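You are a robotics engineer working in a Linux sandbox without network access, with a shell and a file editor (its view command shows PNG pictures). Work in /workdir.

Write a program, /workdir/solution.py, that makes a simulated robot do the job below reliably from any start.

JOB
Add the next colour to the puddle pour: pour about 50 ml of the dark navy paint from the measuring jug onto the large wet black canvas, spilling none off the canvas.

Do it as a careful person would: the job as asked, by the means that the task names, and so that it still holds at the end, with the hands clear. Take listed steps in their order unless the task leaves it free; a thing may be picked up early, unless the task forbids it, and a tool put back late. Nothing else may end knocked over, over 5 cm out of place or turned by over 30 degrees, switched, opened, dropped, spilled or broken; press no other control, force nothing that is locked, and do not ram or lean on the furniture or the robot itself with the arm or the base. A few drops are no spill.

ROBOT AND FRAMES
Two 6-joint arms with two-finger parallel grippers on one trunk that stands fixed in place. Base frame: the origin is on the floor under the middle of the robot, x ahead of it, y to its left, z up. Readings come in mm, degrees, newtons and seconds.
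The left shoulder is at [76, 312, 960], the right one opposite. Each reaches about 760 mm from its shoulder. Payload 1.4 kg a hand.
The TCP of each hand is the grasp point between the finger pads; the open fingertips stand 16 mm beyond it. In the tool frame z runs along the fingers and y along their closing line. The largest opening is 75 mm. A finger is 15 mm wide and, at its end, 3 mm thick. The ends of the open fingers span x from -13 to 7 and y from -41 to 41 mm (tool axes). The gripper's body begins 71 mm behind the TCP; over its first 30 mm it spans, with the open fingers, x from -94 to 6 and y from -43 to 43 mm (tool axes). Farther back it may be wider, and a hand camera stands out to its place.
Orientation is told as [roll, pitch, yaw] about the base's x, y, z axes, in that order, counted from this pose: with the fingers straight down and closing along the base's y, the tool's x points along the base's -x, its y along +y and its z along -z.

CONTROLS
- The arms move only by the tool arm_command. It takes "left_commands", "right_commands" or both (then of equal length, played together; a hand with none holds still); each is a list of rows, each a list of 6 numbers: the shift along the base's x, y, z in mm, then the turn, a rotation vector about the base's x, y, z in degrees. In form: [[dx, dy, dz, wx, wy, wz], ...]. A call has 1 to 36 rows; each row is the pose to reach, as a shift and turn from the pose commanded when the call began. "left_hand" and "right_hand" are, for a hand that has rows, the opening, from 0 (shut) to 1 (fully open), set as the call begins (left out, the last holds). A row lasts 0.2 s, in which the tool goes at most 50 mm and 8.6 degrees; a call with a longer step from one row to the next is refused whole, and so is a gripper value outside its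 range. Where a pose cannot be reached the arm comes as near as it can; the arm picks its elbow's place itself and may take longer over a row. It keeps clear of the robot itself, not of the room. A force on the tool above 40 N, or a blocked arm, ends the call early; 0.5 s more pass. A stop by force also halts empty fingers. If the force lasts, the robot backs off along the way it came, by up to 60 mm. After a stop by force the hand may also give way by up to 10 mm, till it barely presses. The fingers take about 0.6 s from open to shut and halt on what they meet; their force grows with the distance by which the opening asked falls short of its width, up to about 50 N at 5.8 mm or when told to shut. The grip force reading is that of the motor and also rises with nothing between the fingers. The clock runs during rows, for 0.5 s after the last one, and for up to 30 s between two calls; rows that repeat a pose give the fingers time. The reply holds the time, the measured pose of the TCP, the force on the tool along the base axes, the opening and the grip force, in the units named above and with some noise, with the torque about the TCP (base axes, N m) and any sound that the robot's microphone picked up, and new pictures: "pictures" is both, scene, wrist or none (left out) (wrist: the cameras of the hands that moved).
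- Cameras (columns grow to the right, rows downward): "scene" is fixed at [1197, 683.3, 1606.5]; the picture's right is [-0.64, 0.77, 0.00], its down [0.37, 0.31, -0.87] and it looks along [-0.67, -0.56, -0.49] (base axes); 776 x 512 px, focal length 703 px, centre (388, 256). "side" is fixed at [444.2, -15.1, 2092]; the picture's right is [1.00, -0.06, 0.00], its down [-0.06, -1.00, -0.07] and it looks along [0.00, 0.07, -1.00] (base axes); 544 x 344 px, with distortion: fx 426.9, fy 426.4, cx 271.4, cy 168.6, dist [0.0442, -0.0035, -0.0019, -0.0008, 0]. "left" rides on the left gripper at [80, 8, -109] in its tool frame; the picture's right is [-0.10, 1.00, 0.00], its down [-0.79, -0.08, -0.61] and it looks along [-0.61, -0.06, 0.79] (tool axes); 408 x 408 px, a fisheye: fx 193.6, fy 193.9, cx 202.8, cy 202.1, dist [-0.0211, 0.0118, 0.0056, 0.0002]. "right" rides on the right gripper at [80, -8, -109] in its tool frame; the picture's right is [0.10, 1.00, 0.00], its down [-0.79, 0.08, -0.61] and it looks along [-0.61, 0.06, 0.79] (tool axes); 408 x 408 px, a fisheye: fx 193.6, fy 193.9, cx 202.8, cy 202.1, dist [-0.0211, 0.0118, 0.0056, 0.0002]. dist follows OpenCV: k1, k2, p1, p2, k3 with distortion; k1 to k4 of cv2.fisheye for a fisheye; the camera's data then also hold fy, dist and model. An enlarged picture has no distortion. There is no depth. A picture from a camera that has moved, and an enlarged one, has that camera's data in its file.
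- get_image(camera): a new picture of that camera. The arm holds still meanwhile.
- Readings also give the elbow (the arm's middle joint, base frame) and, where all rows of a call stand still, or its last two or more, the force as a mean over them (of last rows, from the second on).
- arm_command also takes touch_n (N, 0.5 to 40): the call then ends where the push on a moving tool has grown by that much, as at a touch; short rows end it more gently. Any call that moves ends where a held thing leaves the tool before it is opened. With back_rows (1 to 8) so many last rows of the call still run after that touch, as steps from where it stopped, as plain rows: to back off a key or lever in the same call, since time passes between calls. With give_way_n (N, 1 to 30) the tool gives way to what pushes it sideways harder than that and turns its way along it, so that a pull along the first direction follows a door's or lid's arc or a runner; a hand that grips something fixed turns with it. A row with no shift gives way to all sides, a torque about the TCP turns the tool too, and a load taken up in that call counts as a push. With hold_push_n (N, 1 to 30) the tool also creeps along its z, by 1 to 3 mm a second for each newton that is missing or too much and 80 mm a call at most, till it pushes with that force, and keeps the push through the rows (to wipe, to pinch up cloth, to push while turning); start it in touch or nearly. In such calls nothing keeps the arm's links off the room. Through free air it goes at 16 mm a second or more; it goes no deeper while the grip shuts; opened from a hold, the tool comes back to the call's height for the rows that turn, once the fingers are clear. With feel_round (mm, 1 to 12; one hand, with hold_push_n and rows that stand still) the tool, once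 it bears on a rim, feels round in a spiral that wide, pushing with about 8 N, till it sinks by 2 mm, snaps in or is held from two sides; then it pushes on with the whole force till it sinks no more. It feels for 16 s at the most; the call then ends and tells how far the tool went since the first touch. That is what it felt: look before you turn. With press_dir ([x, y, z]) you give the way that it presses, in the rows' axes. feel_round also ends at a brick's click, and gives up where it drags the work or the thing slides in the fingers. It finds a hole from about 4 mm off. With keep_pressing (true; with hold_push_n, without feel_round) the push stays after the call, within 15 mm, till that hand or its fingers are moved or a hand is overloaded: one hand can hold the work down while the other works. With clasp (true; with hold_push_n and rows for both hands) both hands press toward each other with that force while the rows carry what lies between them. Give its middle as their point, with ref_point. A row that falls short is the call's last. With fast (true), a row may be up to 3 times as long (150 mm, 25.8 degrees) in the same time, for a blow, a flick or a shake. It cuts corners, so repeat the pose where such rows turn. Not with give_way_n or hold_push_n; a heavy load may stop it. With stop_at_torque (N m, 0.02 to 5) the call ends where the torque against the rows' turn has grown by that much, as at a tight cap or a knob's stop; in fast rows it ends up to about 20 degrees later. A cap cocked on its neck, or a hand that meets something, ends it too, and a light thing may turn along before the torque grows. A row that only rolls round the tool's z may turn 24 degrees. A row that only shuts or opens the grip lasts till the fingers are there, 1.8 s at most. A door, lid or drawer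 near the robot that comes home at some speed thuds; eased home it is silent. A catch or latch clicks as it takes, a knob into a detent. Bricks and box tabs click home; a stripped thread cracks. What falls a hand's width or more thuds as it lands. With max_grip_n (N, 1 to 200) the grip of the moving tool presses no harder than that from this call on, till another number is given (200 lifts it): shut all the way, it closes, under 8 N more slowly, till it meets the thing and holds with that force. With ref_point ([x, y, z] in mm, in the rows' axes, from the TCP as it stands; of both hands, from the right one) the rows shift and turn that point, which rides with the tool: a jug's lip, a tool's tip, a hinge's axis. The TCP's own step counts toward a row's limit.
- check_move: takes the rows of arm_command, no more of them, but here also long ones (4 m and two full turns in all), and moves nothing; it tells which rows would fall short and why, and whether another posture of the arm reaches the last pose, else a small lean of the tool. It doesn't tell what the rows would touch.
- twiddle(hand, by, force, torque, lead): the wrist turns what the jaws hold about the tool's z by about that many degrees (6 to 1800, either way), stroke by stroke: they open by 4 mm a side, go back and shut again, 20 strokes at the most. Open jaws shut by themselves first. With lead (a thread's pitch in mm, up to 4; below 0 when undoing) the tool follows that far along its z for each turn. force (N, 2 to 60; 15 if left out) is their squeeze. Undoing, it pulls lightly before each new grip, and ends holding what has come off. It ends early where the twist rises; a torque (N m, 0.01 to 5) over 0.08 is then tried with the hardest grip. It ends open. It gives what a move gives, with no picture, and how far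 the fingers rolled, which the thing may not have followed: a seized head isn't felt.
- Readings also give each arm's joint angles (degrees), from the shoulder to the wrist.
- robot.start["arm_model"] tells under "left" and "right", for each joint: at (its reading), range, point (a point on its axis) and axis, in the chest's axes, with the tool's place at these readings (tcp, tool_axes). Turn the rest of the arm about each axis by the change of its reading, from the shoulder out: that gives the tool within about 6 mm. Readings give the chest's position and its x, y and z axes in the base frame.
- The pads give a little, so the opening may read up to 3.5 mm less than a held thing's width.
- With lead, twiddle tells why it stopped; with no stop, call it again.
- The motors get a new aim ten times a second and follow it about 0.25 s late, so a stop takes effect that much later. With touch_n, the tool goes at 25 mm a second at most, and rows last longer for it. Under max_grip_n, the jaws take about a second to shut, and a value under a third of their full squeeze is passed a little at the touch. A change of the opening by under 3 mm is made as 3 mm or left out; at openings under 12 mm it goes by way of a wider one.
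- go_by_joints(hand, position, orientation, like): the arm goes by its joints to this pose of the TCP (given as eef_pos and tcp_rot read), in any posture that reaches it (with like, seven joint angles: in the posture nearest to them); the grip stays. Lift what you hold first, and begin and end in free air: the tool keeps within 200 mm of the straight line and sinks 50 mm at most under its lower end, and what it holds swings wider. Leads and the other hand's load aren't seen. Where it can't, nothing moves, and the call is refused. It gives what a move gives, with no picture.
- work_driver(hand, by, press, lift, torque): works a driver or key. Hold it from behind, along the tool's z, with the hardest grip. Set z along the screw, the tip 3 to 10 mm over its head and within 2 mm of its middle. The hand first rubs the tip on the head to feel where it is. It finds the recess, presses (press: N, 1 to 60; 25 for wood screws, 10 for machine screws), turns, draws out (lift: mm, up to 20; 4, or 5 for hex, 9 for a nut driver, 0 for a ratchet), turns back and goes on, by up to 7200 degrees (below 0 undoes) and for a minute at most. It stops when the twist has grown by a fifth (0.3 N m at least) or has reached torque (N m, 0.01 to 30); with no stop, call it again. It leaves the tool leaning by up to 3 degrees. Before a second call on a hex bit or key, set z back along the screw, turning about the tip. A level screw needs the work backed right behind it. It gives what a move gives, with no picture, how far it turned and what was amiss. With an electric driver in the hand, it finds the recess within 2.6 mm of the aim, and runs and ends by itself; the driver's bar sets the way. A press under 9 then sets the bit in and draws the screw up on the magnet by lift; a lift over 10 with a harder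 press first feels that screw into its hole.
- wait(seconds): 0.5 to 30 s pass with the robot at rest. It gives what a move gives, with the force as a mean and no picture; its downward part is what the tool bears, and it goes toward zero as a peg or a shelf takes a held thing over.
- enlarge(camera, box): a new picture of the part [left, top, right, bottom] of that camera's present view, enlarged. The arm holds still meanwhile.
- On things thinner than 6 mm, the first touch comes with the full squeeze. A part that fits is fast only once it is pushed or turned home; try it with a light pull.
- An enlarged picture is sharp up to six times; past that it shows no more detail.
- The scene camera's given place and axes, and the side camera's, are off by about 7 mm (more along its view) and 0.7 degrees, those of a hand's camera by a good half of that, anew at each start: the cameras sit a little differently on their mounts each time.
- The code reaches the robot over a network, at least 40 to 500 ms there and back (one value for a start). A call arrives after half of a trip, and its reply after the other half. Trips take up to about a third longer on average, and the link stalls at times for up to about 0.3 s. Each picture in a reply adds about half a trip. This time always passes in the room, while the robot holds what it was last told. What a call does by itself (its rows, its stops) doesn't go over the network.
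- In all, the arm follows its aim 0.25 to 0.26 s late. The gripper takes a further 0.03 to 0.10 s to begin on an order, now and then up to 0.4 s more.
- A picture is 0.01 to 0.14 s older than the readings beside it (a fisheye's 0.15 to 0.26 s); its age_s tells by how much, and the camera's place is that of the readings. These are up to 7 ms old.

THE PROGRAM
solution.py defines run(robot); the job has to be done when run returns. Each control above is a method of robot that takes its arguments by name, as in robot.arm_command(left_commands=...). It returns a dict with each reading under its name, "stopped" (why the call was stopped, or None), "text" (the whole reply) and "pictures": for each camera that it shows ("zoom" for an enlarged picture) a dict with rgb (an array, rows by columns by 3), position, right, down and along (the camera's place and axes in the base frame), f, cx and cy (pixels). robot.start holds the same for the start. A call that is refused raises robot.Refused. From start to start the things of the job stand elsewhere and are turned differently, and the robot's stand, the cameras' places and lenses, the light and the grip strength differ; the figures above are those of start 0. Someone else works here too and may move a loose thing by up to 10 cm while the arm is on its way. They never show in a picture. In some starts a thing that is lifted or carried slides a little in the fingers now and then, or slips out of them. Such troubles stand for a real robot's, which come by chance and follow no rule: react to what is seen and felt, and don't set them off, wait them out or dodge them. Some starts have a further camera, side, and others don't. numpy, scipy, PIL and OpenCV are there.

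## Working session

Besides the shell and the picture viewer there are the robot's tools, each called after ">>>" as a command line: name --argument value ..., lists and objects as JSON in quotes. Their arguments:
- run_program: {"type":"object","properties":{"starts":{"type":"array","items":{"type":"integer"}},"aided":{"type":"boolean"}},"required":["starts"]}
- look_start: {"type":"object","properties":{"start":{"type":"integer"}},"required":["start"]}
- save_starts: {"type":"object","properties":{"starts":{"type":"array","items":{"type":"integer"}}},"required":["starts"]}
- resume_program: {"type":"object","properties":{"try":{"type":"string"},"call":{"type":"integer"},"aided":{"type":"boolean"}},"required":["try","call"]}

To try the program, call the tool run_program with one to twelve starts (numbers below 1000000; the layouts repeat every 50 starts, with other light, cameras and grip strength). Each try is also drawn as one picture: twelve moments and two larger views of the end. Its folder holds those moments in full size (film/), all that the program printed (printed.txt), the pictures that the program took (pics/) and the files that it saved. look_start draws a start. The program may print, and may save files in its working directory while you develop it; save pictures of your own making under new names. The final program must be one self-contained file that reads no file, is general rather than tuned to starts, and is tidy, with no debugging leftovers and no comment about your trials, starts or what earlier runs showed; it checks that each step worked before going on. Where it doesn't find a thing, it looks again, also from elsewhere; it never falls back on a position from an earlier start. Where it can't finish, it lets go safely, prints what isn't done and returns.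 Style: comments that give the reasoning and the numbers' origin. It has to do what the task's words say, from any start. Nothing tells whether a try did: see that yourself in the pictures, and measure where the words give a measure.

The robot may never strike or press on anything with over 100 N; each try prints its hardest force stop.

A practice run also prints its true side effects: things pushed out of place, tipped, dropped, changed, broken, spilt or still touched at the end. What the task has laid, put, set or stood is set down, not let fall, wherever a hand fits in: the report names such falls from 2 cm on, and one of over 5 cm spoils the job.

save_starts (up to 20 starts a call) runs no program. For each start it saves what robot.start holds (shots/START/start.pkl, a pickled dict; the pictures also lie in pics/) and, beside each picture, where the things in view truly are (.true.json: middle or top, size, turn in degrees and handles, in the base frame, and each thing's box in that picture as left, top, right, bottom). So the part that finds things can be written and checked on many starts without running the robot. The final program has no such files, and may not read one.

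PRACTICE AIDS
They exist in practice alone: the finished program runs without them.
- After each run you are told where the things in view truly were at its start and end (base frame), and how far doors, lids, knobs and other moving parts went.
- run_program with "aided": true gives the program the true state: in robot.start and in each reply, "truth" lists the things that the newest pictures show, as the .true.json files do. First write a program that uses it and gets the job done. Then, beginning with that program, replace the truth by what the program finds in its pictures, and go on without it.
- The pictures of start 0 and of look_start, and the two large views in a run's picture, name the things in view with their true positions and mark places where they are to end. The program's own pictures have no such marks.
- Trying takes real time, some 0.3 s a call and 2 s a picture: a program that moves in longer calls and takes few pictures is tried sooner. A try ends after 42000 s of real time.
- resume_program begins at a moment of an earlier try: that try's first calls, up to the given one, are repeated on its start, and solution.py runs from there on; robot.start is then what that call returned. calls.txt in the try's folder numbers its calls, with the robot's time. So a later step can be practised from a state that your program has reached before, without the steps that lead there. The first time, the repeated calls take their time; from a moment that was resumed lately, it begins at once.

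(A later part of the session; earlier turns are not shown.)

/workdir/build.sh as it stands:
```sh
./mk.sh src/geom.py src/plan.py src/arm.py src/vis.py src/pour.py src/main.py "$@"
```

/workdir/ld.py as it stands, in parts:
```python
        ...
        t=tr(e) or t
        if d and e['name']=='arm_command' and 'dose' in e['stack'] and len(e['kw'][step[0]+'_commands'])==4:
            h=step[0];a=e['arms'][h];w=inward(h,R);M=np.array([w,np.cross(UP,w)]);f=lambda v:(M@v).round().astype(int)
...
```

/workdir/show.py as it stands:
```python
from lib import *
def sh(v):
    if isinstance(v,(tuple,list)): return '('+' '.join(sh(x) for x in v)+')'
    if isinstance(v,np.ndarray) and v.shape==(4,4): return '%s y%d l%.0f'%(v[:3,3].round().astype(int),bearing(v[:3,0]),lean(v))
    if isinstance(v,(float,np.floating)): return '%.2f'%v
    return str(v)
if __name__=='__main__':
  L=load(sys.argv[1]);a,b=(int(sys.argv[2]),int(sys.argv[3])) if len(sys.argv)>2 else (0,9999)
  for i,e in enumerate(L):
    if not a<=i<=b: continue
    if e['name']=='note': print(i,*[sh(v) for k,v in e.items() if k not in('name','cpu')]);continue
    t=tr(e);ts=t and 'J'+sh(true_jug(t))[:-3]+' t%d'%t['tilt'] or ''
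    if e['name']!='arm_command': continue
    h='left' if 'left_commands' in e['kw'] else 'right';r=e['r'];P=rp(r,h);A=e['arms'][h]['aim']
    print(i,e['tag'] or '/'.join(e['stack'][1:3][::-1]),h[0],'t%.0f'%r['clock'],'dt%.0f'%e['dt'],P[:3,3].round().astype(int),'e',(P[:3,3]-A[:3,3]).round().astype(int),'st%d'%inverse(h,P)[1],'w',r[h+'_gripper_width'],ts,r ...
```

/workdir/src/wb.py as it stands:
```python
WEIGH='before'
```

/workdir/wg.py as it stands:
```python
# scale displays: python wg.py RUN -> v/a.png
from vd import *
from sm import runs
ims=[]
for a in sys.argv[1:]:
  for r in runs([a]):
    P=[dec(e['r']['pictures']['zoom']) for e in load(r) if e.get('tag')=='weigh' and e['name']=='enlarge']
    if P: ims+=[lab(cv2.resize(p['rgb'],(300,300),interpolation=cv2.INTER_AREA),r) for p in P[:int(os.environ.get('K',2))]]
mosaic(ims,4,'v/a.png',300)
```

>>> run_program --starts '[2,7,29,27,33,8,42,48]' --aided true

```text
start 2: the program ran to its end; ended at 190 s after 172 calls; force stops 0; side effects: none; picture: runs/024_start2/film.png
truly, at the start (base frame, mm): measuring jug middle [513.0, -289.0, 962.0], turned 115.0 degrees; large wet canvas middle [656.0, 116.0, 925.0], turned 173.0 degrees; kitchen scale middle [525.0, -500.0, 909.0], turned 92.0 degrees; pouring medium jug middle [485.0, -725.0, 1007.0], turned 90.0 degrees; kitchen scale tare button middle [609.0, -442.0, 919.0], slid to -0.0 (shut 0.0, open 2.0); white paint cup middle [542.0, 546.0, 948.0], turned 90.0 degrees; pouring medium pump middle [508.0, -725.0, 1145.0], slid to -0.0 (shut 0.0, open 22.0); water spray bottle middle [700.0, -435.0, 1012.0], turned 165.0 degrees; magenta paint cup middle [659.0, 566.0, 947.0], turned 90.0 degrees
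truly, at the end (base frame, mm): measuring jug middle [530.0, -486.0, 980.0], turned 87.0 degrees; large wet canvas middle [656.0, 116.0, 925.0], turned 173.0 degrees; kitchen scale middle [525.0, -500.0, 909.0], turned 92.0 degrees; white paint cup middle [542.0, 546.0, 948.0], turned 90.0 degrees
truly, parts that move: kitchen scale tare button slides from 0 (shut) to 2 (open) mm: -0 at the start, -0 to -0 on the way, -0 at the end; pouring medium pump slides from 0 (shut) to 22 (open) mm: -0 at the start, -0 to -0 on the way, -0 at the end; water spray bottle trigger turns from 0 (shut) to 20 (open) degrees: -0 at the start, -0 to -0 on the way, -0 at the end; spinner plate turns from 0 (shut) to 360 (open) degrees: -0 at the start, -0 to -0 on the way, -0 at the end
Poured about 49 ml; the jug stands on the table.

start 7: the program ran to its end; ended at 345 s after 169 calls; force stops 0; side effects: none; picture: runs/024_start7/film.png
truly, at the start (base frame, mm): measuring jug middle [618.0, 327.0, 962.0], turned 52.0 degrees; large wet canvas middle [410.0, 725.0, 925.0], turned 37.0 degrees
truly, at the end (base frame, mm): measuring jug middle [671.0, 159.0, 980.0], turned -114.0 degrees; large wet canvas middle [410.0, 725.0, 925.0], turned 37.0 degrees
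truly, parts that move: water spray bottle trigger turns from 0 (shut) to 20 (open) degrees: -0 at the start, -0 to -0 on the way, -0 at the end; kitchen scale tare button slides from 0 (shut) to 2 (open) mm: -0 at the start, -0 to -0 on the way, -0 at the end; spinner plate turns from 0 (shut) to 360 (open) degrees: -0 at the start, -0 to -0 on the way, -0 at the end; pouring medium pump slides from 0 (shut) to 22 (open) mm: -0 at the start, -0 to -0 on the way, -0 at the end; rag box flap turns from 0 (shut) to 88 (open) degrees: 0 at the start, 0 to 0 on the way, 0 at the end
Poured about 46 ml; the jug stands on the table.

start 29: the program ran to its end; ended at 288 s after 204 calls; force stops 0; side effects: none; picture: runs/024_start29/film.png
truly, at the start (base frame, mm): measuring jug middle [545.0, -270.0, 962.0], turned 24.0 degrees; large wet canvas middle [764.0, 174.0, 925.0], turned 9.0 degrees; kitchen scale middle [525.0, -500.0, 909.0], turned 92.0 degrees; kitchen scale tare button middle [609.0, -442.0, 919.0], slid to -0.0 (shut 0.0, open 2.0); white paint cup middle [542.0, 546.0, 948.0], turned 90.0 degrees; water spray bottle middle [700.0, -435.0, 1012.0], turned 165.0 degrees; magenta paint cup middle [659.0, 566.0, 947.0], turned 90.0 degrees
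truly, at the end (base frame, mm): measuring jug middle [520.0, -492.0, 980.0], turned 141.0 degrees; large wet canvas middle [764.0, 174.0, 925.0], turned 9.0 degrees; kitchen scale middle [525.0, -500.0, 909.0], turned 92.0 degrees; white paint cup middle [542.0, 546.0, 948.0], turned 90.0 degrees
truly, parts that move: kitchen scale tare button slides from 0 (shut) to 2 (open) mm: -0 at the start, -0 to -0 on the way, -0 at the end; water spray bottle trigger turns from 0 (shut) to 20 (open) degrees: -0 at the start, -0 to -0 on the way, -0 at the end; pouring medium pump slides from 0 (shut) to 22 (open) mm: -0 at the start, -0 to -0 on the way, -0 at the end; torch gas knob turns from 0 (shut) to 90 (open) degrees: 0 at the start, 0 to 0 on the way, 0 at the end; rag box flap turns from 0 (shut) to 88 (open) degrees: 0 at the start, 0 to 0 on the way, 0 at the end; spinner plate turns from 0 (shut) to 360 (open) degrees: -0 at the start, -0 to -0 on the way, -0 at the end
Poured about 54 ml; the jug stands on the table.

start 27: the program ran to its end; ended at 200 s after 137 calls; force stops 0; side effects: none; picture: runs/024_start27/film.png
truly, at the start (base frame, mm): measuring jug middle [582.0, -215.0, 962.0], turned 160.0 degrees; large wet canvas middle [741.0, 201.0, 909.0], turned -175.0 degrees; kitchen scale middle [625.0, -500.0, 909.0], turned 92.0 degrees; kitchen scale tare button middle [709.0, -442.0, 919.0], slid to -0.0 (shut 0.0, open 2.0); white paint cup middle [642.0, 546.0, 948.0], turned 90.0 degrees; water spray bottle middle [800.0, -435.0, 1012.0], turned 165.0 degrees
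truly, at the end (base frame, mm): measuring jug middle [634.0, -473.0, 980.0], turned 135.0 degrees; large wet canvas middle [741.0, 201.0, 909.0], turned -175.0 degrees
truly, parts that move: kitchen scale tare button slides from 0 (shut) to 2 (open) mm: -0 at the start, -0 to -0 on the way, -0 at the end; water spray bottle trigger turns from 0 (shut) to 20 (open) degrees: -0 at the start, -0 to -0 on the way, -0 at the end; pouring medium pump slides from 0 (shut) to 22 (open) mm: -0 at the start, -0 to -0 on the way, -0 at the end; spinner plate turns from 0 (shut) to 360 (open) degrees: -0 at the start, -0 to -0 on the way, -0 at the end
Poured about 55 ml; the jug stands on the table.

start 33: the program ran to its end; ended at 270 s after 253 calls; force stops 0; side effects: none; picture: runs/024_start33/film.png
truly, at the start (base frame, mm): measuring jug middle [612.0, -215.0, 962.0], turned -27.0 degrees; large wet canvas middle [690.0, 303.0, 908.0], turned -180.0 degrees; kitchen scale middle [575.0, -450.0, 909.0], turned 92.0 degrees; kitchen scale tare button middle [659.0, -392.0, 919.0], slid to -0.0 (shut 0.0, open 2.0); water spray bottle middle [750.0, -385.0, 1012.0], turned 165.0 degrees; white paint cup middle [592.0, 596.0, 948.0], turned 90.0 degrees; pouring medium jug middle [535.0, -675.0, 1007.0], turned 90.0 degrees; water spray bottle trigger middle [780.0, -393.0, 1080.0], turned to -0.0 degrees (shut 0.0, open 20.0)
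truly, at the end (base frame, mm): measuring jug middle [580.0, -404.0, 980.0], turned -165.0 degrees; large wet canvas middle [690.0, 303.0, 908.0], turned -180.0 degrees; kitchen scale middle [575.0, -450.0, 909.0], turned 92.0 degrees
truly, parts that move: kitchen scale tare button slides from 0 (shut) to 2 (open) mm: -0 at the start, -0 to -0 on the way, -0 at the end; water spray bottle trigger turns from 0 (shut) to 20 (open) degrees: -0 at the start, -0 to -0 on the way, -0 at the end; pouring medium pump slides from 0 (shut) to 22 (open) mm: -0 at the start, -0 to -0 on the way, -0 at the end; spinner plate turns from 0 (shut) to 360 (open) degrees: -0 at the start, -0 to -0 on the way, -0 at the end; torch gas knob turns from 0 (shut) to 90 (open) degrees: 0 at the start, 0 to 0 on the way, 0 at the end
Poured about 48 ml; the jug stands on the table.

start 8: the program ran to its end; ended at 284 s after 232 calls; force stops 0; side effects: none; picture: runs/024_start8/film.png
truly, at the start (base frame, mm): measuring jug middle [519.0, -197.0, 962.0], turned -8.0 degrees; large wet canvas middle [765.0, 209.0, 925.0], turned 9.0 degrees; kitchen scale middle [575.0, -450.0, 909.0], turned 92.0 degrees; kitchen scale tare button middle [659.0, -392.0, 919.0], slid to -0.0 (shut 0.0, open 2.0); white paint cup middle [592.0, 596.0, 948.0], turned 90.0 degrees
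truly, at the end (base frame, mm): measuring jug middle [581.0, -416.0, 980.0], turned 171.0 degrees; large wet canvas middle [765.0, 209.0, 925.0], turned 9.0 degrees; kitchen scale middle [575.0, -450.0, 909.0], turned 92.0 degrees
truly, parts that move: kitchen scale tare button slides from 0 (shut) to 2 (open) mm: -0 at the start, -0 to -0 on the way, -0 at the end; water spray bottle trigger turns from 0 (shut) to 20 (open) degrees: -0 at the start, -0 to -0 on the way, -0 at the end; torch gas knob turns from 0 (shut) to 90 (open) degrees: 0 at the start, 0 to 0 on the way, 0 at the end; pouring medium pump slides from 0 (shut) to 22 (open) mm: -0 at the start, -0 to -0 on the way, -0 at the end; spinner plate turns from 0 (shut) to 360 (open) degrees: -0 at the start, -0 to -0 on the way, -0 at the end
Poured about 48 ml; the jug stands on the table.

start 42: the program ran to its end; ended at 383 s after 187 calls; force stops 0; side effects: none; picture: runs/024_start42/film.png
truly, at the start (base frame, mm): measuring jug middle [529.0, -155.0, 962.0], turned 7.0 degrees; large wet canvas middle [760.0, 273.0, 925.0], turned -3.0 degrees; kitchen scale middle [475.0, -450.0, 909.0], turned 92.0 degrees; kitchen scale tare button middle [559.0, -392.0, 919.0], slid to -0.0 (shut 0.0, open 2.0); water spray bottle middle [650.0, -385.0, 1012.0], turned 165.0 degrees; white paint cup middle [492.0, 596.0, 948.0], turned 90.0 degrees
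truly, at the end (base frame, mm): measuring jug middle [472.0, -409.0, 980.0], turned 156.0 degrees; large wet canvas middle [760.0, 273.0, 925.0], turned -3.0 degrees; kitchen scale middle [475.0, -450.0, 909.0], turned 92.0 degrees; kitchen scale tare button middle [559.0, -392.0, 919.0], slid to -0.0 (shut 0.0, open 2.0); pouring medium pump middle [458.0, -675.0, 1145.0], slid to -0.0 (shut 0.0, open 22.0); white paint cup middle [492.0, 596.0, 948.0], turned 90.0 degrees; pouring medium jug middle [435.0, -675.0, 1007.0], turned 90.0 degrees
truly, parts that move: kitchen scale tare button slides from 0 (shut) to 2 (open) mm: -0 at the start, -0 to -0 on the way, -0 at the end; water spray bottle trigger turns from 0 (shut) to 20 (open) degrees: -0 at the start, -0 to -0 on the way, -0 at the end; pouring medium pump slides from 0 (shut) to 22 (open) mm: -0 at the start, -0 to -0 on the way, -0 at the end; torch gas knob turns from 0 (shut) to 90 (open) degrees: 0 at the start, 0 to 0 on the way, 0 at the end; torch igniter button slides from 0 (shut) to 6 (open) mm: -0 at the start, -0 to -0 on the way, -0 at the end; rag box flap turns from 0 (shut) to 88 (open) degrees: 0 at the start, 0 to 0 on the way, 0 at the end; spinner plate turns from 0 (shut) to 360 (open) degrees: -0 at the start, -0 to -0 on the way, -0 at the end
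Poured about 47 ml; the jug stands on the table.

start 48: the program ran to its end; ended at 285 s after 237 calls; force stops 1, the hardest at 40 N; side effects: none; picture: runs/024_start48/film.png
truly, at the start (base frame, mm): measuring jug middle [628.0, -242.0, 962.0], turned -36.0 degrees; large wet canvas middle [702.0, 169.0, 925.0], turned 5.0 degrees; kitchen scale middle [575.0, -500.0, 909.0], turned 92.0 degrees; kitchen scale tare button middle [659.0, -442.0, 919.0], slid to -0.0 (shut 0.0, open 2.0); white paint cup middle [592.0, 546.0, 948.0], turned 90.0 degrees; water spray bottle middle [750.0, -435.0, 1012.0], turned 165.0 degrees
truly, at the end (base frame, mm): measuring jug middle [575.0, -476.0, 980.0], turned -175.0 degrees; large wet canvas middle [702.0, 169.0, 925.0], turned 5.0 degrees; kitchen scale middle [575.0, -500.0, 909.0], turned 92.0 degrees
truly, parts that move: kitchen scale tare button slides from 0 (shut) to 2 (open) mm: -0 at the start, -0 to -0 on the way, -0 at the end; water spray bottle trigger turns from 0 (shut) to 20 (open) degrees: -0 at the start, -0 to -0 on the way, -0 at the end; pouring medium pump slides from 0 (shut) to 22 (open) mm: -0 at the start, -0 to -0 on the way, -0 at the end; spinner plate turns from 0 (shut) to 360 (open) degrees: -0 at the start, -0 to -0 on the way, -0 at the end; torch gas knob turns from 0 (shut) to 90 (open) degrees: 0 at the start, 0 to 0 on the way, 0 at the end
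Poured about 55 ml; the jug stands on the table.
```

```bash
cd /workdir; python sm.py 024 | cut -c1-260; python ld.py 024 | cut -c4-200; ./build.sh src/wb.py src/devlog.py; sed -i 's/mosaic(ims,4,.v\/a.png.,300)/mosaic(ims,6,"v\/a.png",220)/; s/(300,300)/(220,220)/' wg.py; K=3 python wg.py 024
```

```text
024_start2 
  [13] r (128, 52, 1) POUR rf0.63 w5.9 c5.9 
    dose T=0.00: ^20:3@53 4 6 7 8 9 10 11 12 13 14 15 16 17 18 ^20 ^24 25 26 27 28 29 30 31 32 33 34 35 36 37 38 39 40 ^41 ^42 ^45 STOP 49 c5.9 w5.9 c5.7 c5.7
024_start27 
  [13] r (128, 63, 1) POUR rf0.55 w10.7 c10.5 
    dose T=0.00: ^27:4@57 10 14 18 22 26 30 33 36 39 42 STOP 55 c10.5 w7.8 c7.8 c7.8
024_start29 
  [13] r (308, 45, -1) relay rf0.65 w6.8 c5.9 
  [40] r (144, 45, 1) relay rf0.63 w5.3 c5.0 
  [67] l (128, 63, -1) POUR rf0.65 w11.5 c9.6 
    dose T=0.00: ^29:6@57 8 9 12 13 14 15 18 19 20 22 23 24 26 27 29 30 32 33 34 35 36 38 39 40 41 42 43 44 46 STOP 54 c9.6 w8.1 c8.1 c8.1
024_start33 
  [13] r (287, 52, 1) relay rf0.60 w9.2 c9.2 
  [41] r (116, 45, -1) relay rf0.55 w7.6 c7.6 
  [68] l (128, 52, -1) POUR rf0.70 w9.4 c9.4 
    dose T=0.00: ^21:2@50 3 4 5 6 7 8 9 10 11 12 13 14 15 16 17 18 19 20 21 22 23 24 25 26 27 28 29 30 31 32 33 34 35 36 ^37 ^38 39 40 41 42 43 44 STOP 48 49 c9.2 w8.7 c8.7 c8.7
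024_start42 
  [13] r (301, 58, -1) relay rf0.70 w10.5 c9.8 c9.8 
  [41] l (128, 63, -1) POUR rf0.58 w11.7 c4.7 
  [68] l (128, 63, -1) POUR rf0.61 w9.8 c0.0 !![82] carry stopped in row 8 (left hand): the held thing left the tool; the comman 
  [93] l (128, 63, -1) POUR rf0.64 w12.1 c9.8 
    dose T=0.00: ^19:1@52 ^3 ^8 12 16 20 21 23 24 26 27 28 29 30 ^33 ^35 ^39 41 42 44 STOP 47 c9.8 w8.2 c8.2 c8.2
024_start48 
  [13] r (301, 52, 1) relay rf0.67 w9.0 c8.9 
  [40] r (109, 45, -1) relay rf0.61 w7.0 c6.9 
  [67] l (128, 63, -1) POUR rf0.65 !![77] lift stopped in row 8 (left hand): the force on the tool passed its limit a w12.6 c12.6 
    dose T=0.00: ^22:1@54 ^2 ^4 5 6 7 8 9 10 11 12 13 14 15 16 17 18 19 20 21 22 ^23 ^26 27 28 29 30 32 33 34 35 36 37 38 39 40 41 ^43 ^44 ^48 STOP 55 c12.6 w6.1 c6.0 c6.0
024_start7 
  [13] l (259, 52, -1) relay rf0.71 w8.9 c8.1 
  [40] l (301, 45, 1) relay rf0.69 w7.4 c7.0 
  [67] l (128, 52, -1) POUR rf0.70 w8.9 c8.9 
    dose T=0.00: ^21:2@51 ^6 9 11 14 16 18 19 21 22 23 ^26 ^27 ^36 37 41 STOP 46 c8.9 w8.1 c8.1 c8.1
024_start8 
  [13] r (287, 52, -1) relay rf0.72 w7.9 c7.9 
  [40] r (130, 45, 1) relay rf0.67 w5.8 c5.8 
  [67] l (128, 63, -1) POUR rf0.57 w12.5 c12.5 
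    dose T=0.00: ^27:4@56 6 7 8 9 10 11 12 13 14 15 16 17 18 19 20 21 22 23 24 25 26 27 28 ^30 ^31 ^33 34 35 36 37 38 39 40 41 42 43 44 45 46 STOP 48 c12.5 w7.0 c6.7 c6.7
```

View /workdir/v/a.png

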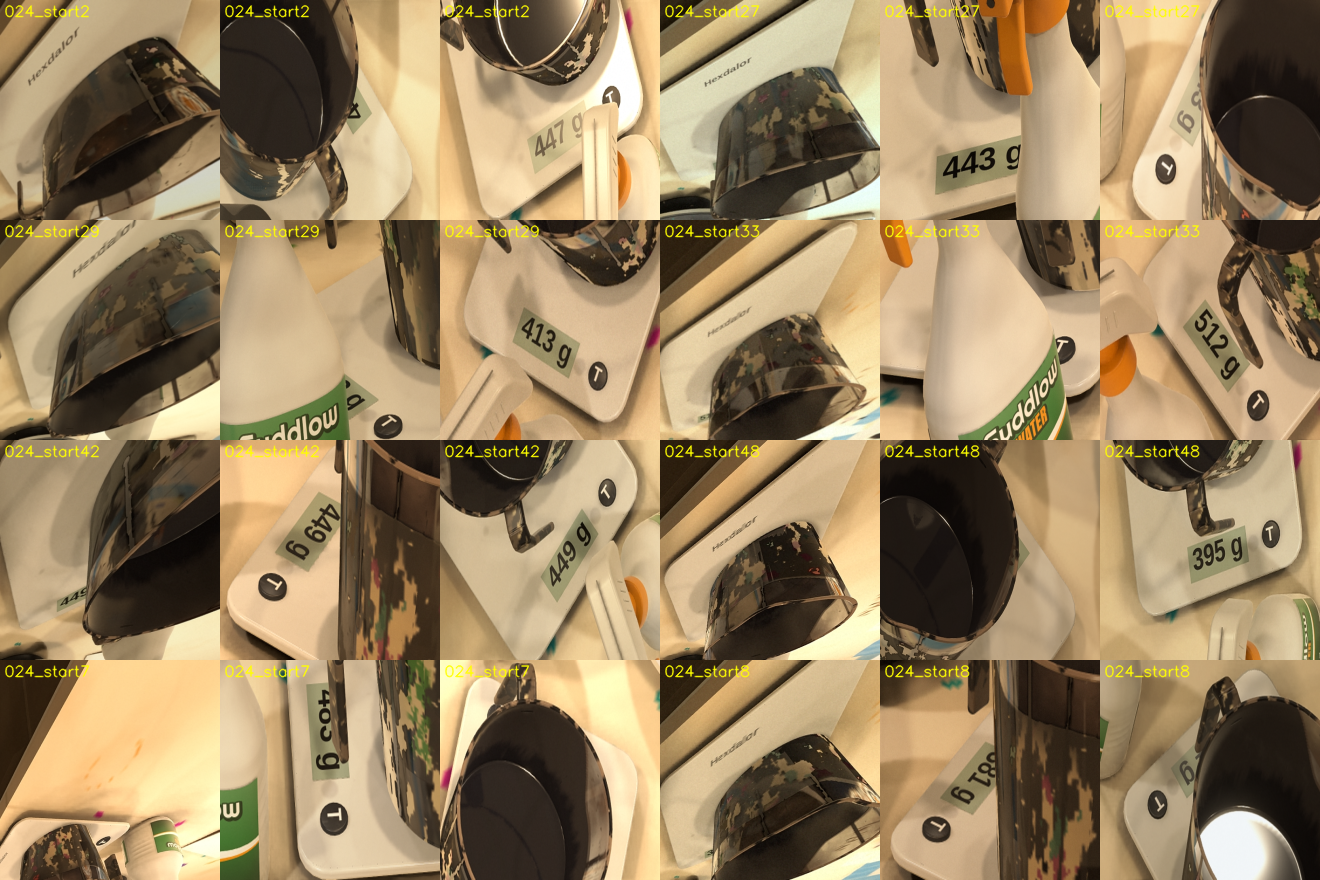

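```bash
cd /workdir; sed -i "s/+'_commands'\])==4/+'_commands'])in(3,4)/" ld.py; python ld.py 024 | cut -c4-200; python show.py 024_start42 41 110 | grep -v "find_rings\|find_canvas\|swing" | cut -c1-130; python show.py 024_start48 68 82 | grep -v "find_rings\|find_canvas\|swing" | cut -c1-330
```

```text
_start2 r (short,side) true [-42  18] planned spot [-4  4] read lip [-5  5] | rings err [-8 -8] scene jug err [-11  -2] hand err [-3  5] grip (137, 53, 1) yaw 128/110 st 44 gap 37 dist 640
_start27 r (short,side) true [26  8] planned spot [52 -1] read lip [52  1] | rings err [-16  18] scene jug err [-11  17] hand err [-1 -3] grip (142, 66, 1) yaw 144/135 st 15 gap 29 dist 760
_start29 l (short,side) true [73 -6] planned spot [54 -6] read lip [ 55 -10] | rings err [-4 -9] scene jug err [  1 -11] hand err [ -7 -12] grip (142, 60, -1) yaw -105/-105 st 17 gap 53 dist 762
_start33 l (short,side) true [-21  17] planned spot [-10   8] read lip [-12   5] | rings err [8 5] scene jug err [5 9] hand err [-15  11] grip (137, 55, -1) yaw -148/-140 st 97 gap 34 dist 566
_start42 l (short,side) true [ 66 -11] planned spot [58 -5] read lip [58 -9] | rings err [0 8] scene jug err [-8 14] hand err [-3  0] grip (142, 62, -1) yaw -97/-98 st 8 gap 55 dist 769
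_start48 l (short,side) true [-17  -5] planned spot [-1  2] read lip [-3 -1] | rings err [-3 -6] scene jug err [-1 -4] hand err [-3  4] grip (142, 65, -1) yaw -109/-105 st 15 gap 45 dist 706
_start7 l (short,side) true [ -3 -16] planned spot [  0 -14] read lip [ -1 -15] | rings err [11  9] scene jug err [12 17] hand err [ 5 -6] grip (137, 53, -1) yaw -69/-70 st 72 gap 19 dist 629
_start8 l (short,side) true [44 -1] planned spot [53 -2] read lip [54 -5] | rings err [ 7 -6] scene jug err [ 4 -3] hand err [-3  1] grip (142, 63, -1) yaw -99/-94 st 11 gap 60 dist 761
41 plan_step (left (128 63 -1) True [458 -48 900] y142 l0)
44 refind_jug (0.58 [441 -31 901] y145 l3)
50 take/line l t84 dt2 [ 510  -27 1052] e [ 1  1 -6] st41 w 37.8 J[449 -33 900] y144 t0  
51 take/lift l t86 dt2 [510 -28 996] e [ 1  0 -2] st70 w 37.8 J[449 -33 900] y144 t0  
52 take/hold l t88 dt3 [510 -28 997] e [ 2 -1 -1] st70 w 11.7 J[449 -32 900] y142 t1  
53 lift/lift l t91 dt38 [ 504  -29 1028] e [-5 -2 -1] st57 w 4.7 J[441 -49 901] y157 t2  
54 put/carry l t94 dt8 [ 504  -29 1031] e [-4 -1  0] st55 w 4.7 J[442 -49 904] y157 t3  
55 put/line l t97 dt5 [ 509  -31 1021] e [ 1 -3 25] st68 w 4.3 J[447 -53 899] y158 t1  
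56 put/hold l t100 dt5 [ 510  -30 1019] e [ 2 -2 23] st70 w 4.3 J[447 -53 899] y158 t2  
57 put/hold l t101 dt2 [ 510  -29 1020] e [0 0 1] st71 w 8.6 J[447 -55 900] y158 t0  
58 park/hold l t102 dt2 [ 510  -30 1020] e [0 0 1] st71 w 33.5 J[447 -55 900] y158 t0  
59 park/lift l t105 dt3 [ 509  -28 1113] e [-1  1  3] st20 w 33.5 J[447 -55 900] y158 t0  
63 find_jug (0.84 [455 -67 895] y156 l0 0.08)
68 plan_step (left (128 63 -1) True [455 -67 900] y156 l0)
71 refind_jug (0.61 [444 -54 899] y160 l2)
77 take/line l t129 dt4 [ 505  -32 1064] e [-1  2  7] st70 w 37.8 J[447 -55 900] y158 t0  
78 take/lift l t131 dt4 [ 506  -33 1005] e [0 1 8] st101 w 37.8 J[447 -55 900] y158 t0  
79 take/hold l t134 dt6 [ 506  -33 1002] e [0 1 5] st102 w 9.8 J[446 -55 900] y159 t0  
80 lift/lift l t136 dt8 [ 505  -32 1025] e [-1  2 -9] st86 w 9.8 J[445 -54 918] y159 t2  
81 lift/lift l t138 dt4 [ 506  -32 1031] e [ 0  2 -7] st83 w 9.8 J[446 -54 924] y159 t1  
82 pour/carry l t142 dt29 [ 508  -37 1115] e [-155 -477   26] st52 w 0.0 J[482 -36 900] y178 t0 stopped in row 8 (left hand): the 
83 park/hold l t143 dt4 [ 508  -37 1115] e [0 0 0] st51 w 33.9 J[482 -36 900] y178 t0  
84 park/lift l t146 dt2 [ 507  -36 1180] e [-1  1  4] st11 w 33.9 J[482 -36 900] y178 t0  
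88 find_jug (0.86 [490 -50 894] y176 l0 0.09)
93 plan_step (left (128 63 -1) True [490 -50 900] y176 l0)
96 refind_jug (0.64 [480 -36 897] y176 l2)
102 take/line l t170 dt2 [ 533   -1 1063] e [-2  0  8] st80 w 37.8 J[482 -36 900] y178 t0  
103 take/lift l t173 dt4 [ 534   -2 1004] e [ 0 -1  9] st111 w 37.8 J[482 -36 900] y178 t0  
104 take/lift l t175 dt3 [534  -2 997] e [ 0 -1  8] st114 w 37.8 J[482 -36 900] y178 t0  
105 take/hold l t177 dt5 [534  -2 997] e [ 0 -1  8] st114 w 12.1 J[481 -36 899] y177 t1  
106 lift/lift l t180 dt6 [ 534    0 1024] e [ 0  0 -6] st95 w 11.3 J[482 -35 924] y178 t1  
107 pour/carry l t187 dt9 [ 660  435 1092] e [-1 -3  4] st10 w 9.8 J[685 381 991] y-102 t3  
70 refind_jug (0.65 [ 544 -176  905] y-163 l2)
76 take/line l t105 dt2 [ 562 -117 1073] e [-2 -1  6] st9 w 38.0 J[ 538 -173  900] y-163 t0  
77 take/lift l t107 dt2 [ 574 -130 1011] e [-2 -3  4] st18 w 38.0 J[ 538 -173  900] y-163 t0 stopped in row 8 (left hand): the force on the tool passed its limit at 40 N (the readings are from after the stop); the commanded pose is now the measured one 
78 take/lift l t109 dt2 [ 576 -129 1012] e [ 0 -3  5] st19 w 38.0 J[ 538 -173  900] y-163 t0  
79 take/hold l t111 dt3 [ 576 -130 1012] e [ 1 -3  5] st20 w 12.6 J[ 542 -174  900] y-159 t0  
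80 lift/lift l t113 dt4 [ 573 -126 1039] e [ 0 -2 -5] st9 w 12.6 J[ 537 -169  921] y-159 t1  
81 pour/carry l t121 dt10 [ 683  350 1110] e [ 0 -2 10] st9 w 12.6 J[700 291 999] y-108 t1  
```

>>> run_program --starts '[27,33,8,42,48]' --aided true

```text
start 27: the program ran to its end; ended at 76 s after 36 calls; force stops 0; side effects: none; picture: runs/025_start27/film.png
truly, at the start (base frame, mm): measuring jug middle [582.0, -215.0, 962.0], turned 160.0 degrees; large wet canvas middle [741.0, 201.0, 909.0], turned -175.0 degrees; kitchen scale middle [625.0, -500.0, 909.0], turned 92.0 degrees; kitchen scale tare button middle [709.0, -442.0, 919.0], slid to -0.0 (shut 0.0, open 2.0); white paint cup middle [642.0, 546.0, 948.0], turned 90.0 degrees; water spray bottle middle [800.0, -435.0, 1012.0], turned 165.0 degrees
truly, at the end (base frame, mm): measuring jug middle [634.0, -478.0, 980.0], turned 132.0 degrees; large wet canvas middle [741.0, 201.0, 909.0], turned -175.0 degrees
truly, parts that move: kitchen scale tare button slides from 0 (shut) to 2 (open) mm: -0 at the start, -0 to -0 on the way, -0 at the end; water spray bottle trigger turns from 0 (shut) to 20 (open) degrees: -0 at the start, -0 to -0 on the way, -0 at the end; pouring medium pump slides from 0 (shut) to 22 (open) mm: -0 at the start, -0 to -0 on the way, -0 at the end; spinner plate turns from 0 (shut) to 360 (open) degrees: -0 at the start, -0 to -0 on the way, -0 at the end
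Not done: weighed. About 0 of 50 ml are poured.

start 33: the program ran to its end; ended at 70 s after 36 calls; force stops 0; side effects: none; picture: runs/025_start33/film.png
truly, at the start (base frame, mm): measuring jug middle [612.0, -215.0, 962.0], turned -27.0 degrees; large wet canvas middle [690.0, 303.0, 908.0], turned -180.0 degrees; kitchen scale middle [575.0, -450.0, 909.0], turned 92.0 degrees; kitchen scale tare button middle [659.0, -392.0, 919.0], slid to -0.0 (shut 0.0, open 2.0); water spray bottle middle [750.0, -385.0, 1012.0], turned 165.0 degrees; white paint cup middle [592.0, 596.0, 948.0], turned 90.0 degrees; pouring medium jug middle [535.0, -675.0, 1007.0], turned 90.0 degrees; water spray bottle trigger middle [780.0, -393.0, 1080.0], turned to -0.0 degrees (shut 0.0, open 20.0)
truly, at the end (base frame, mm): measuring jug middle [558.0, -402.0, 980.0], turned -36.0 degrees; large wet canvas middle [690.0, 303.0, 908.0], turned -180.0 degrees; kitchen scale middle [575.0, -450.0, 909.0], turned 92.0 degrees
truly, parts that move: kitchen scale tare button slides from 0 (shut) to 2 (open) mm: -0 at the start, -0 to -0 on the way, -0 at the end; water spray bottle trigger turns from 0 (shut) to 20 (open) degrees: -0 at the start, -0 to -0 on the way, -0 at the end; pouring medium pump slides from 0 (shut) to 22 (open) mm: -0 at the start, -0 to -0 on the way, -0 at the end; spinner plate turns from 0 (shut) to 360 (open) degrees: -0 at the start, -0 to -0 on the way, -0 at the end
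Not done: weighed. About 0 of 50 ml are poured.

start 8: the program ran to its end; ended at 71 s after 36 calls; force stops 0; side effects: none; picture: runs/025_start8/film.png
truly, at the start (base frame, mm): measuring jug middle [519.0, -197.0, 962.0], turned -8.0 degrees; large wet canvas middle [765.0, 209.0, 925.0], turned 9.0 degrees; kitchen scale middle [575.0, -450.0, 909.0], turned 92.0 degrees; kitchen scale tare button middle [659.0, -392.0, 919.0], slid to -0.0 (shut 0.0, open 2.0); white paint cup middle [592.0, 596.0, 948.0], turned 90.0 degrees
truly, at the end (base frame, mm): measuring jug middle [551.0, -405.0, 980.0], turned -28.0 degrees; large wet canvas middle [765.0, 209.0, 925.0], turned 9.0 degrees; kitchen scale middle [575.0, -450.0, 909.0], turned 92.0 degrees
truly, parts that move: kitchen scale tare button slides from 0 (shut) to 2 (open) mm: -0 at the start, -0 to -0 on the way, -0 at the end; water spray bottle trigger turns from 0 (shut) to 20 (open) degrees: -0 at the start, -0 to -0 on the way, -0 at the end; pouring medium pump slides from 0 (shut) to 22 (open) mm: -0 at the start, -0 to -0 on the way, -0 at the end; spinner plate turns from 0 (shut) to 360 (open) degrees: -0 at the start, -0 to -0 on the way, -0 at the end
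Not done: weighed. About 0 of 50 ml are poured.

start 42: the program ran to its end; ended at 88 s after 36 calls; force stops 0; side effects: none; picture: runs/025_start42/film.png
truly, at the start (base frame, mm): measuring jug middle [529.0, -155.0, 962.0], turned 7.0 degrees; large wet canvas middle [760.0, 273.0, 925.0], turned -3.0 degrees; kitchen scale middle [475.0, -450.0, 909.0], turned 92.0 degrees; kitchen scale tare button middle [559.0, -392.0, 919.0], slid to -0.0 (shut 0.0, open 2.0); water spray bottle middle [650.0, -385.0, 1012.0], turned 165.0 degrees; white paint cup middle [492.0, 596.0, 948.0], turned 90.0 degrees
truly, at the end (base frame, mm): measuring jug middle [453.0, -403.0, 980.0], turned -14.0 degrees; large wet canvas middle [760.0, 273.0, 925.0], turned -3.0 degrees; kitchen scale middle [475.0, -450.0, 909.0], turned 92.0 degrees; kitchen scale tare button middle [559.0, -392.0, 919.0], slid to -0.0 (shut 0.0, open 2.0); pouring medium pump middle [458.0, -675.0, 1145.0], slid to -0.0 (shut 0.0, open 22.0); pouring medium jug middle [435.0, -675.0, 1007.0], turned 90.0 degrees; white paint cup middle [492.0, 596.0, 948.0], turned 90.0 degrees
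truly, parts that move: kitchen scale tare button slides from 0 (shut) to 2 (open) mm: -0 at the start, -0 to -0 on the way, -0 at the end; water spray bottle trigger turns from 0 (shut) to 20 (open) degrees: -0 at the start, -0 to -0 on the way, -0 at the end; pouring medium pump slides from 0 (shut) to 22 (open) mm: -0 at the start, -0 to -0 on the way, -0 at the end; spinner plate turns from 0 (shut) to 360 (open) degrees: -0 at the start, -0 to -0 on the way, -0 at the end
Not done: weighed. About 0 of 50 ml are poured.

start 48: the program ran to its end; ended at 72 s after 36 calls; force stops 0; side effects: none; picture: runs/025_start48/film.png
truly, at the start (base frame, mm): measuring jug middle [628.0, -242.0, 962.0], turned -36.0 degrees; large wet canvas middle [702.0, 169.0, 925.0], turned 5.0 degrees; kitchen scale middle [575.0, -500.0, 909.0], turned 92.0 degrees; kitchen scale tare button middle [659.0, -442.0, 919.0], slid to -0.0 (shut 0.0, open 2.0); white paint cup middle [592.0, 546.0, 948.0], turned 90.0 degrees; water spray bottle middle [750.0, -435.0, 1012.0], turned 165.0 degrees
truly, at the end (base frame, mm): measuring jug middle [549.0, -462.0, 980.0], turned -55.0 degrees; large wet canvas middle [702.0, 169.0, 925.0], turned 5.0 degrees; kitchen scale middle [575.0, -500.0, 909.0], turned 92.0 degrees
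truly, parts that move: kitchen scale tare button slides from 0 (shut) to 2 (open) mm: -0 at the start, -0 to -0 on the way, -0 at the end; water spray bottle trigger turns from 0 (shut) to 20 (open) degrees: -0 at the start, -0 to -0 on the way, -0 at the end; pouring medium pump slides from 0 (shut) to 22 (open) mm: -0 at the start, -0 to -0 on the way, -0 at the end; spinner plate turns from 0 (shut) to 360 (open) degrees: -0 at the start, -0 to -0 on the way, -0 at the end
Not done: weighed. About 0 of 50 ml are poured.
```

```bash
cd /workdir && ls && K=3 python wg.py 025 && python lv.py 025 | tail -20
```

```text
__pycache__
build.sh
data.py
dev.py
dev2.py
e1.py
e10.py
e11.py
e2.py
e3.py
e4.py
e5.py
e6.py
e7.py
e8.py
e9.py
ed.py
ed_.py
fake.py
gy.py
k0.py
kin.py
ld.py
lib.py
lv.py
mk.sh
p0.py
pd.py
pics
rch.py
runs
sag.py
sd.py
sheet.py
shots
show.py
sl.py
sm.py
solution.py
src
start0
summ.py
t1.py
t10.py
t11.py
t12.py
t13.py
t14.py
t15.py
t16.py
t17.py
t18.py
t19.py
t2.py
t20.py
t21.py
t3.py
t4.py
t5.py
t6.py
t7.py
t8.py
t9.py
tmp.py
tp.py
v
vd.py
wg.py
025_start27 L0 42.4 [ 0.3 -0. ]  | Not done: weighed. A
025_start33 L0 55.0 [-6.3 -3.9]  | Not done: weighed. A
025_start42 L0 42.6 [-0. -0.]  | Not done: weighed. A
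025_start48 L0 50.2 [-4.2  4.9]  | Not done: weighed. A
025_start8 L0 35.6 [0.3 0.3]  | Not done: weighed. A
```

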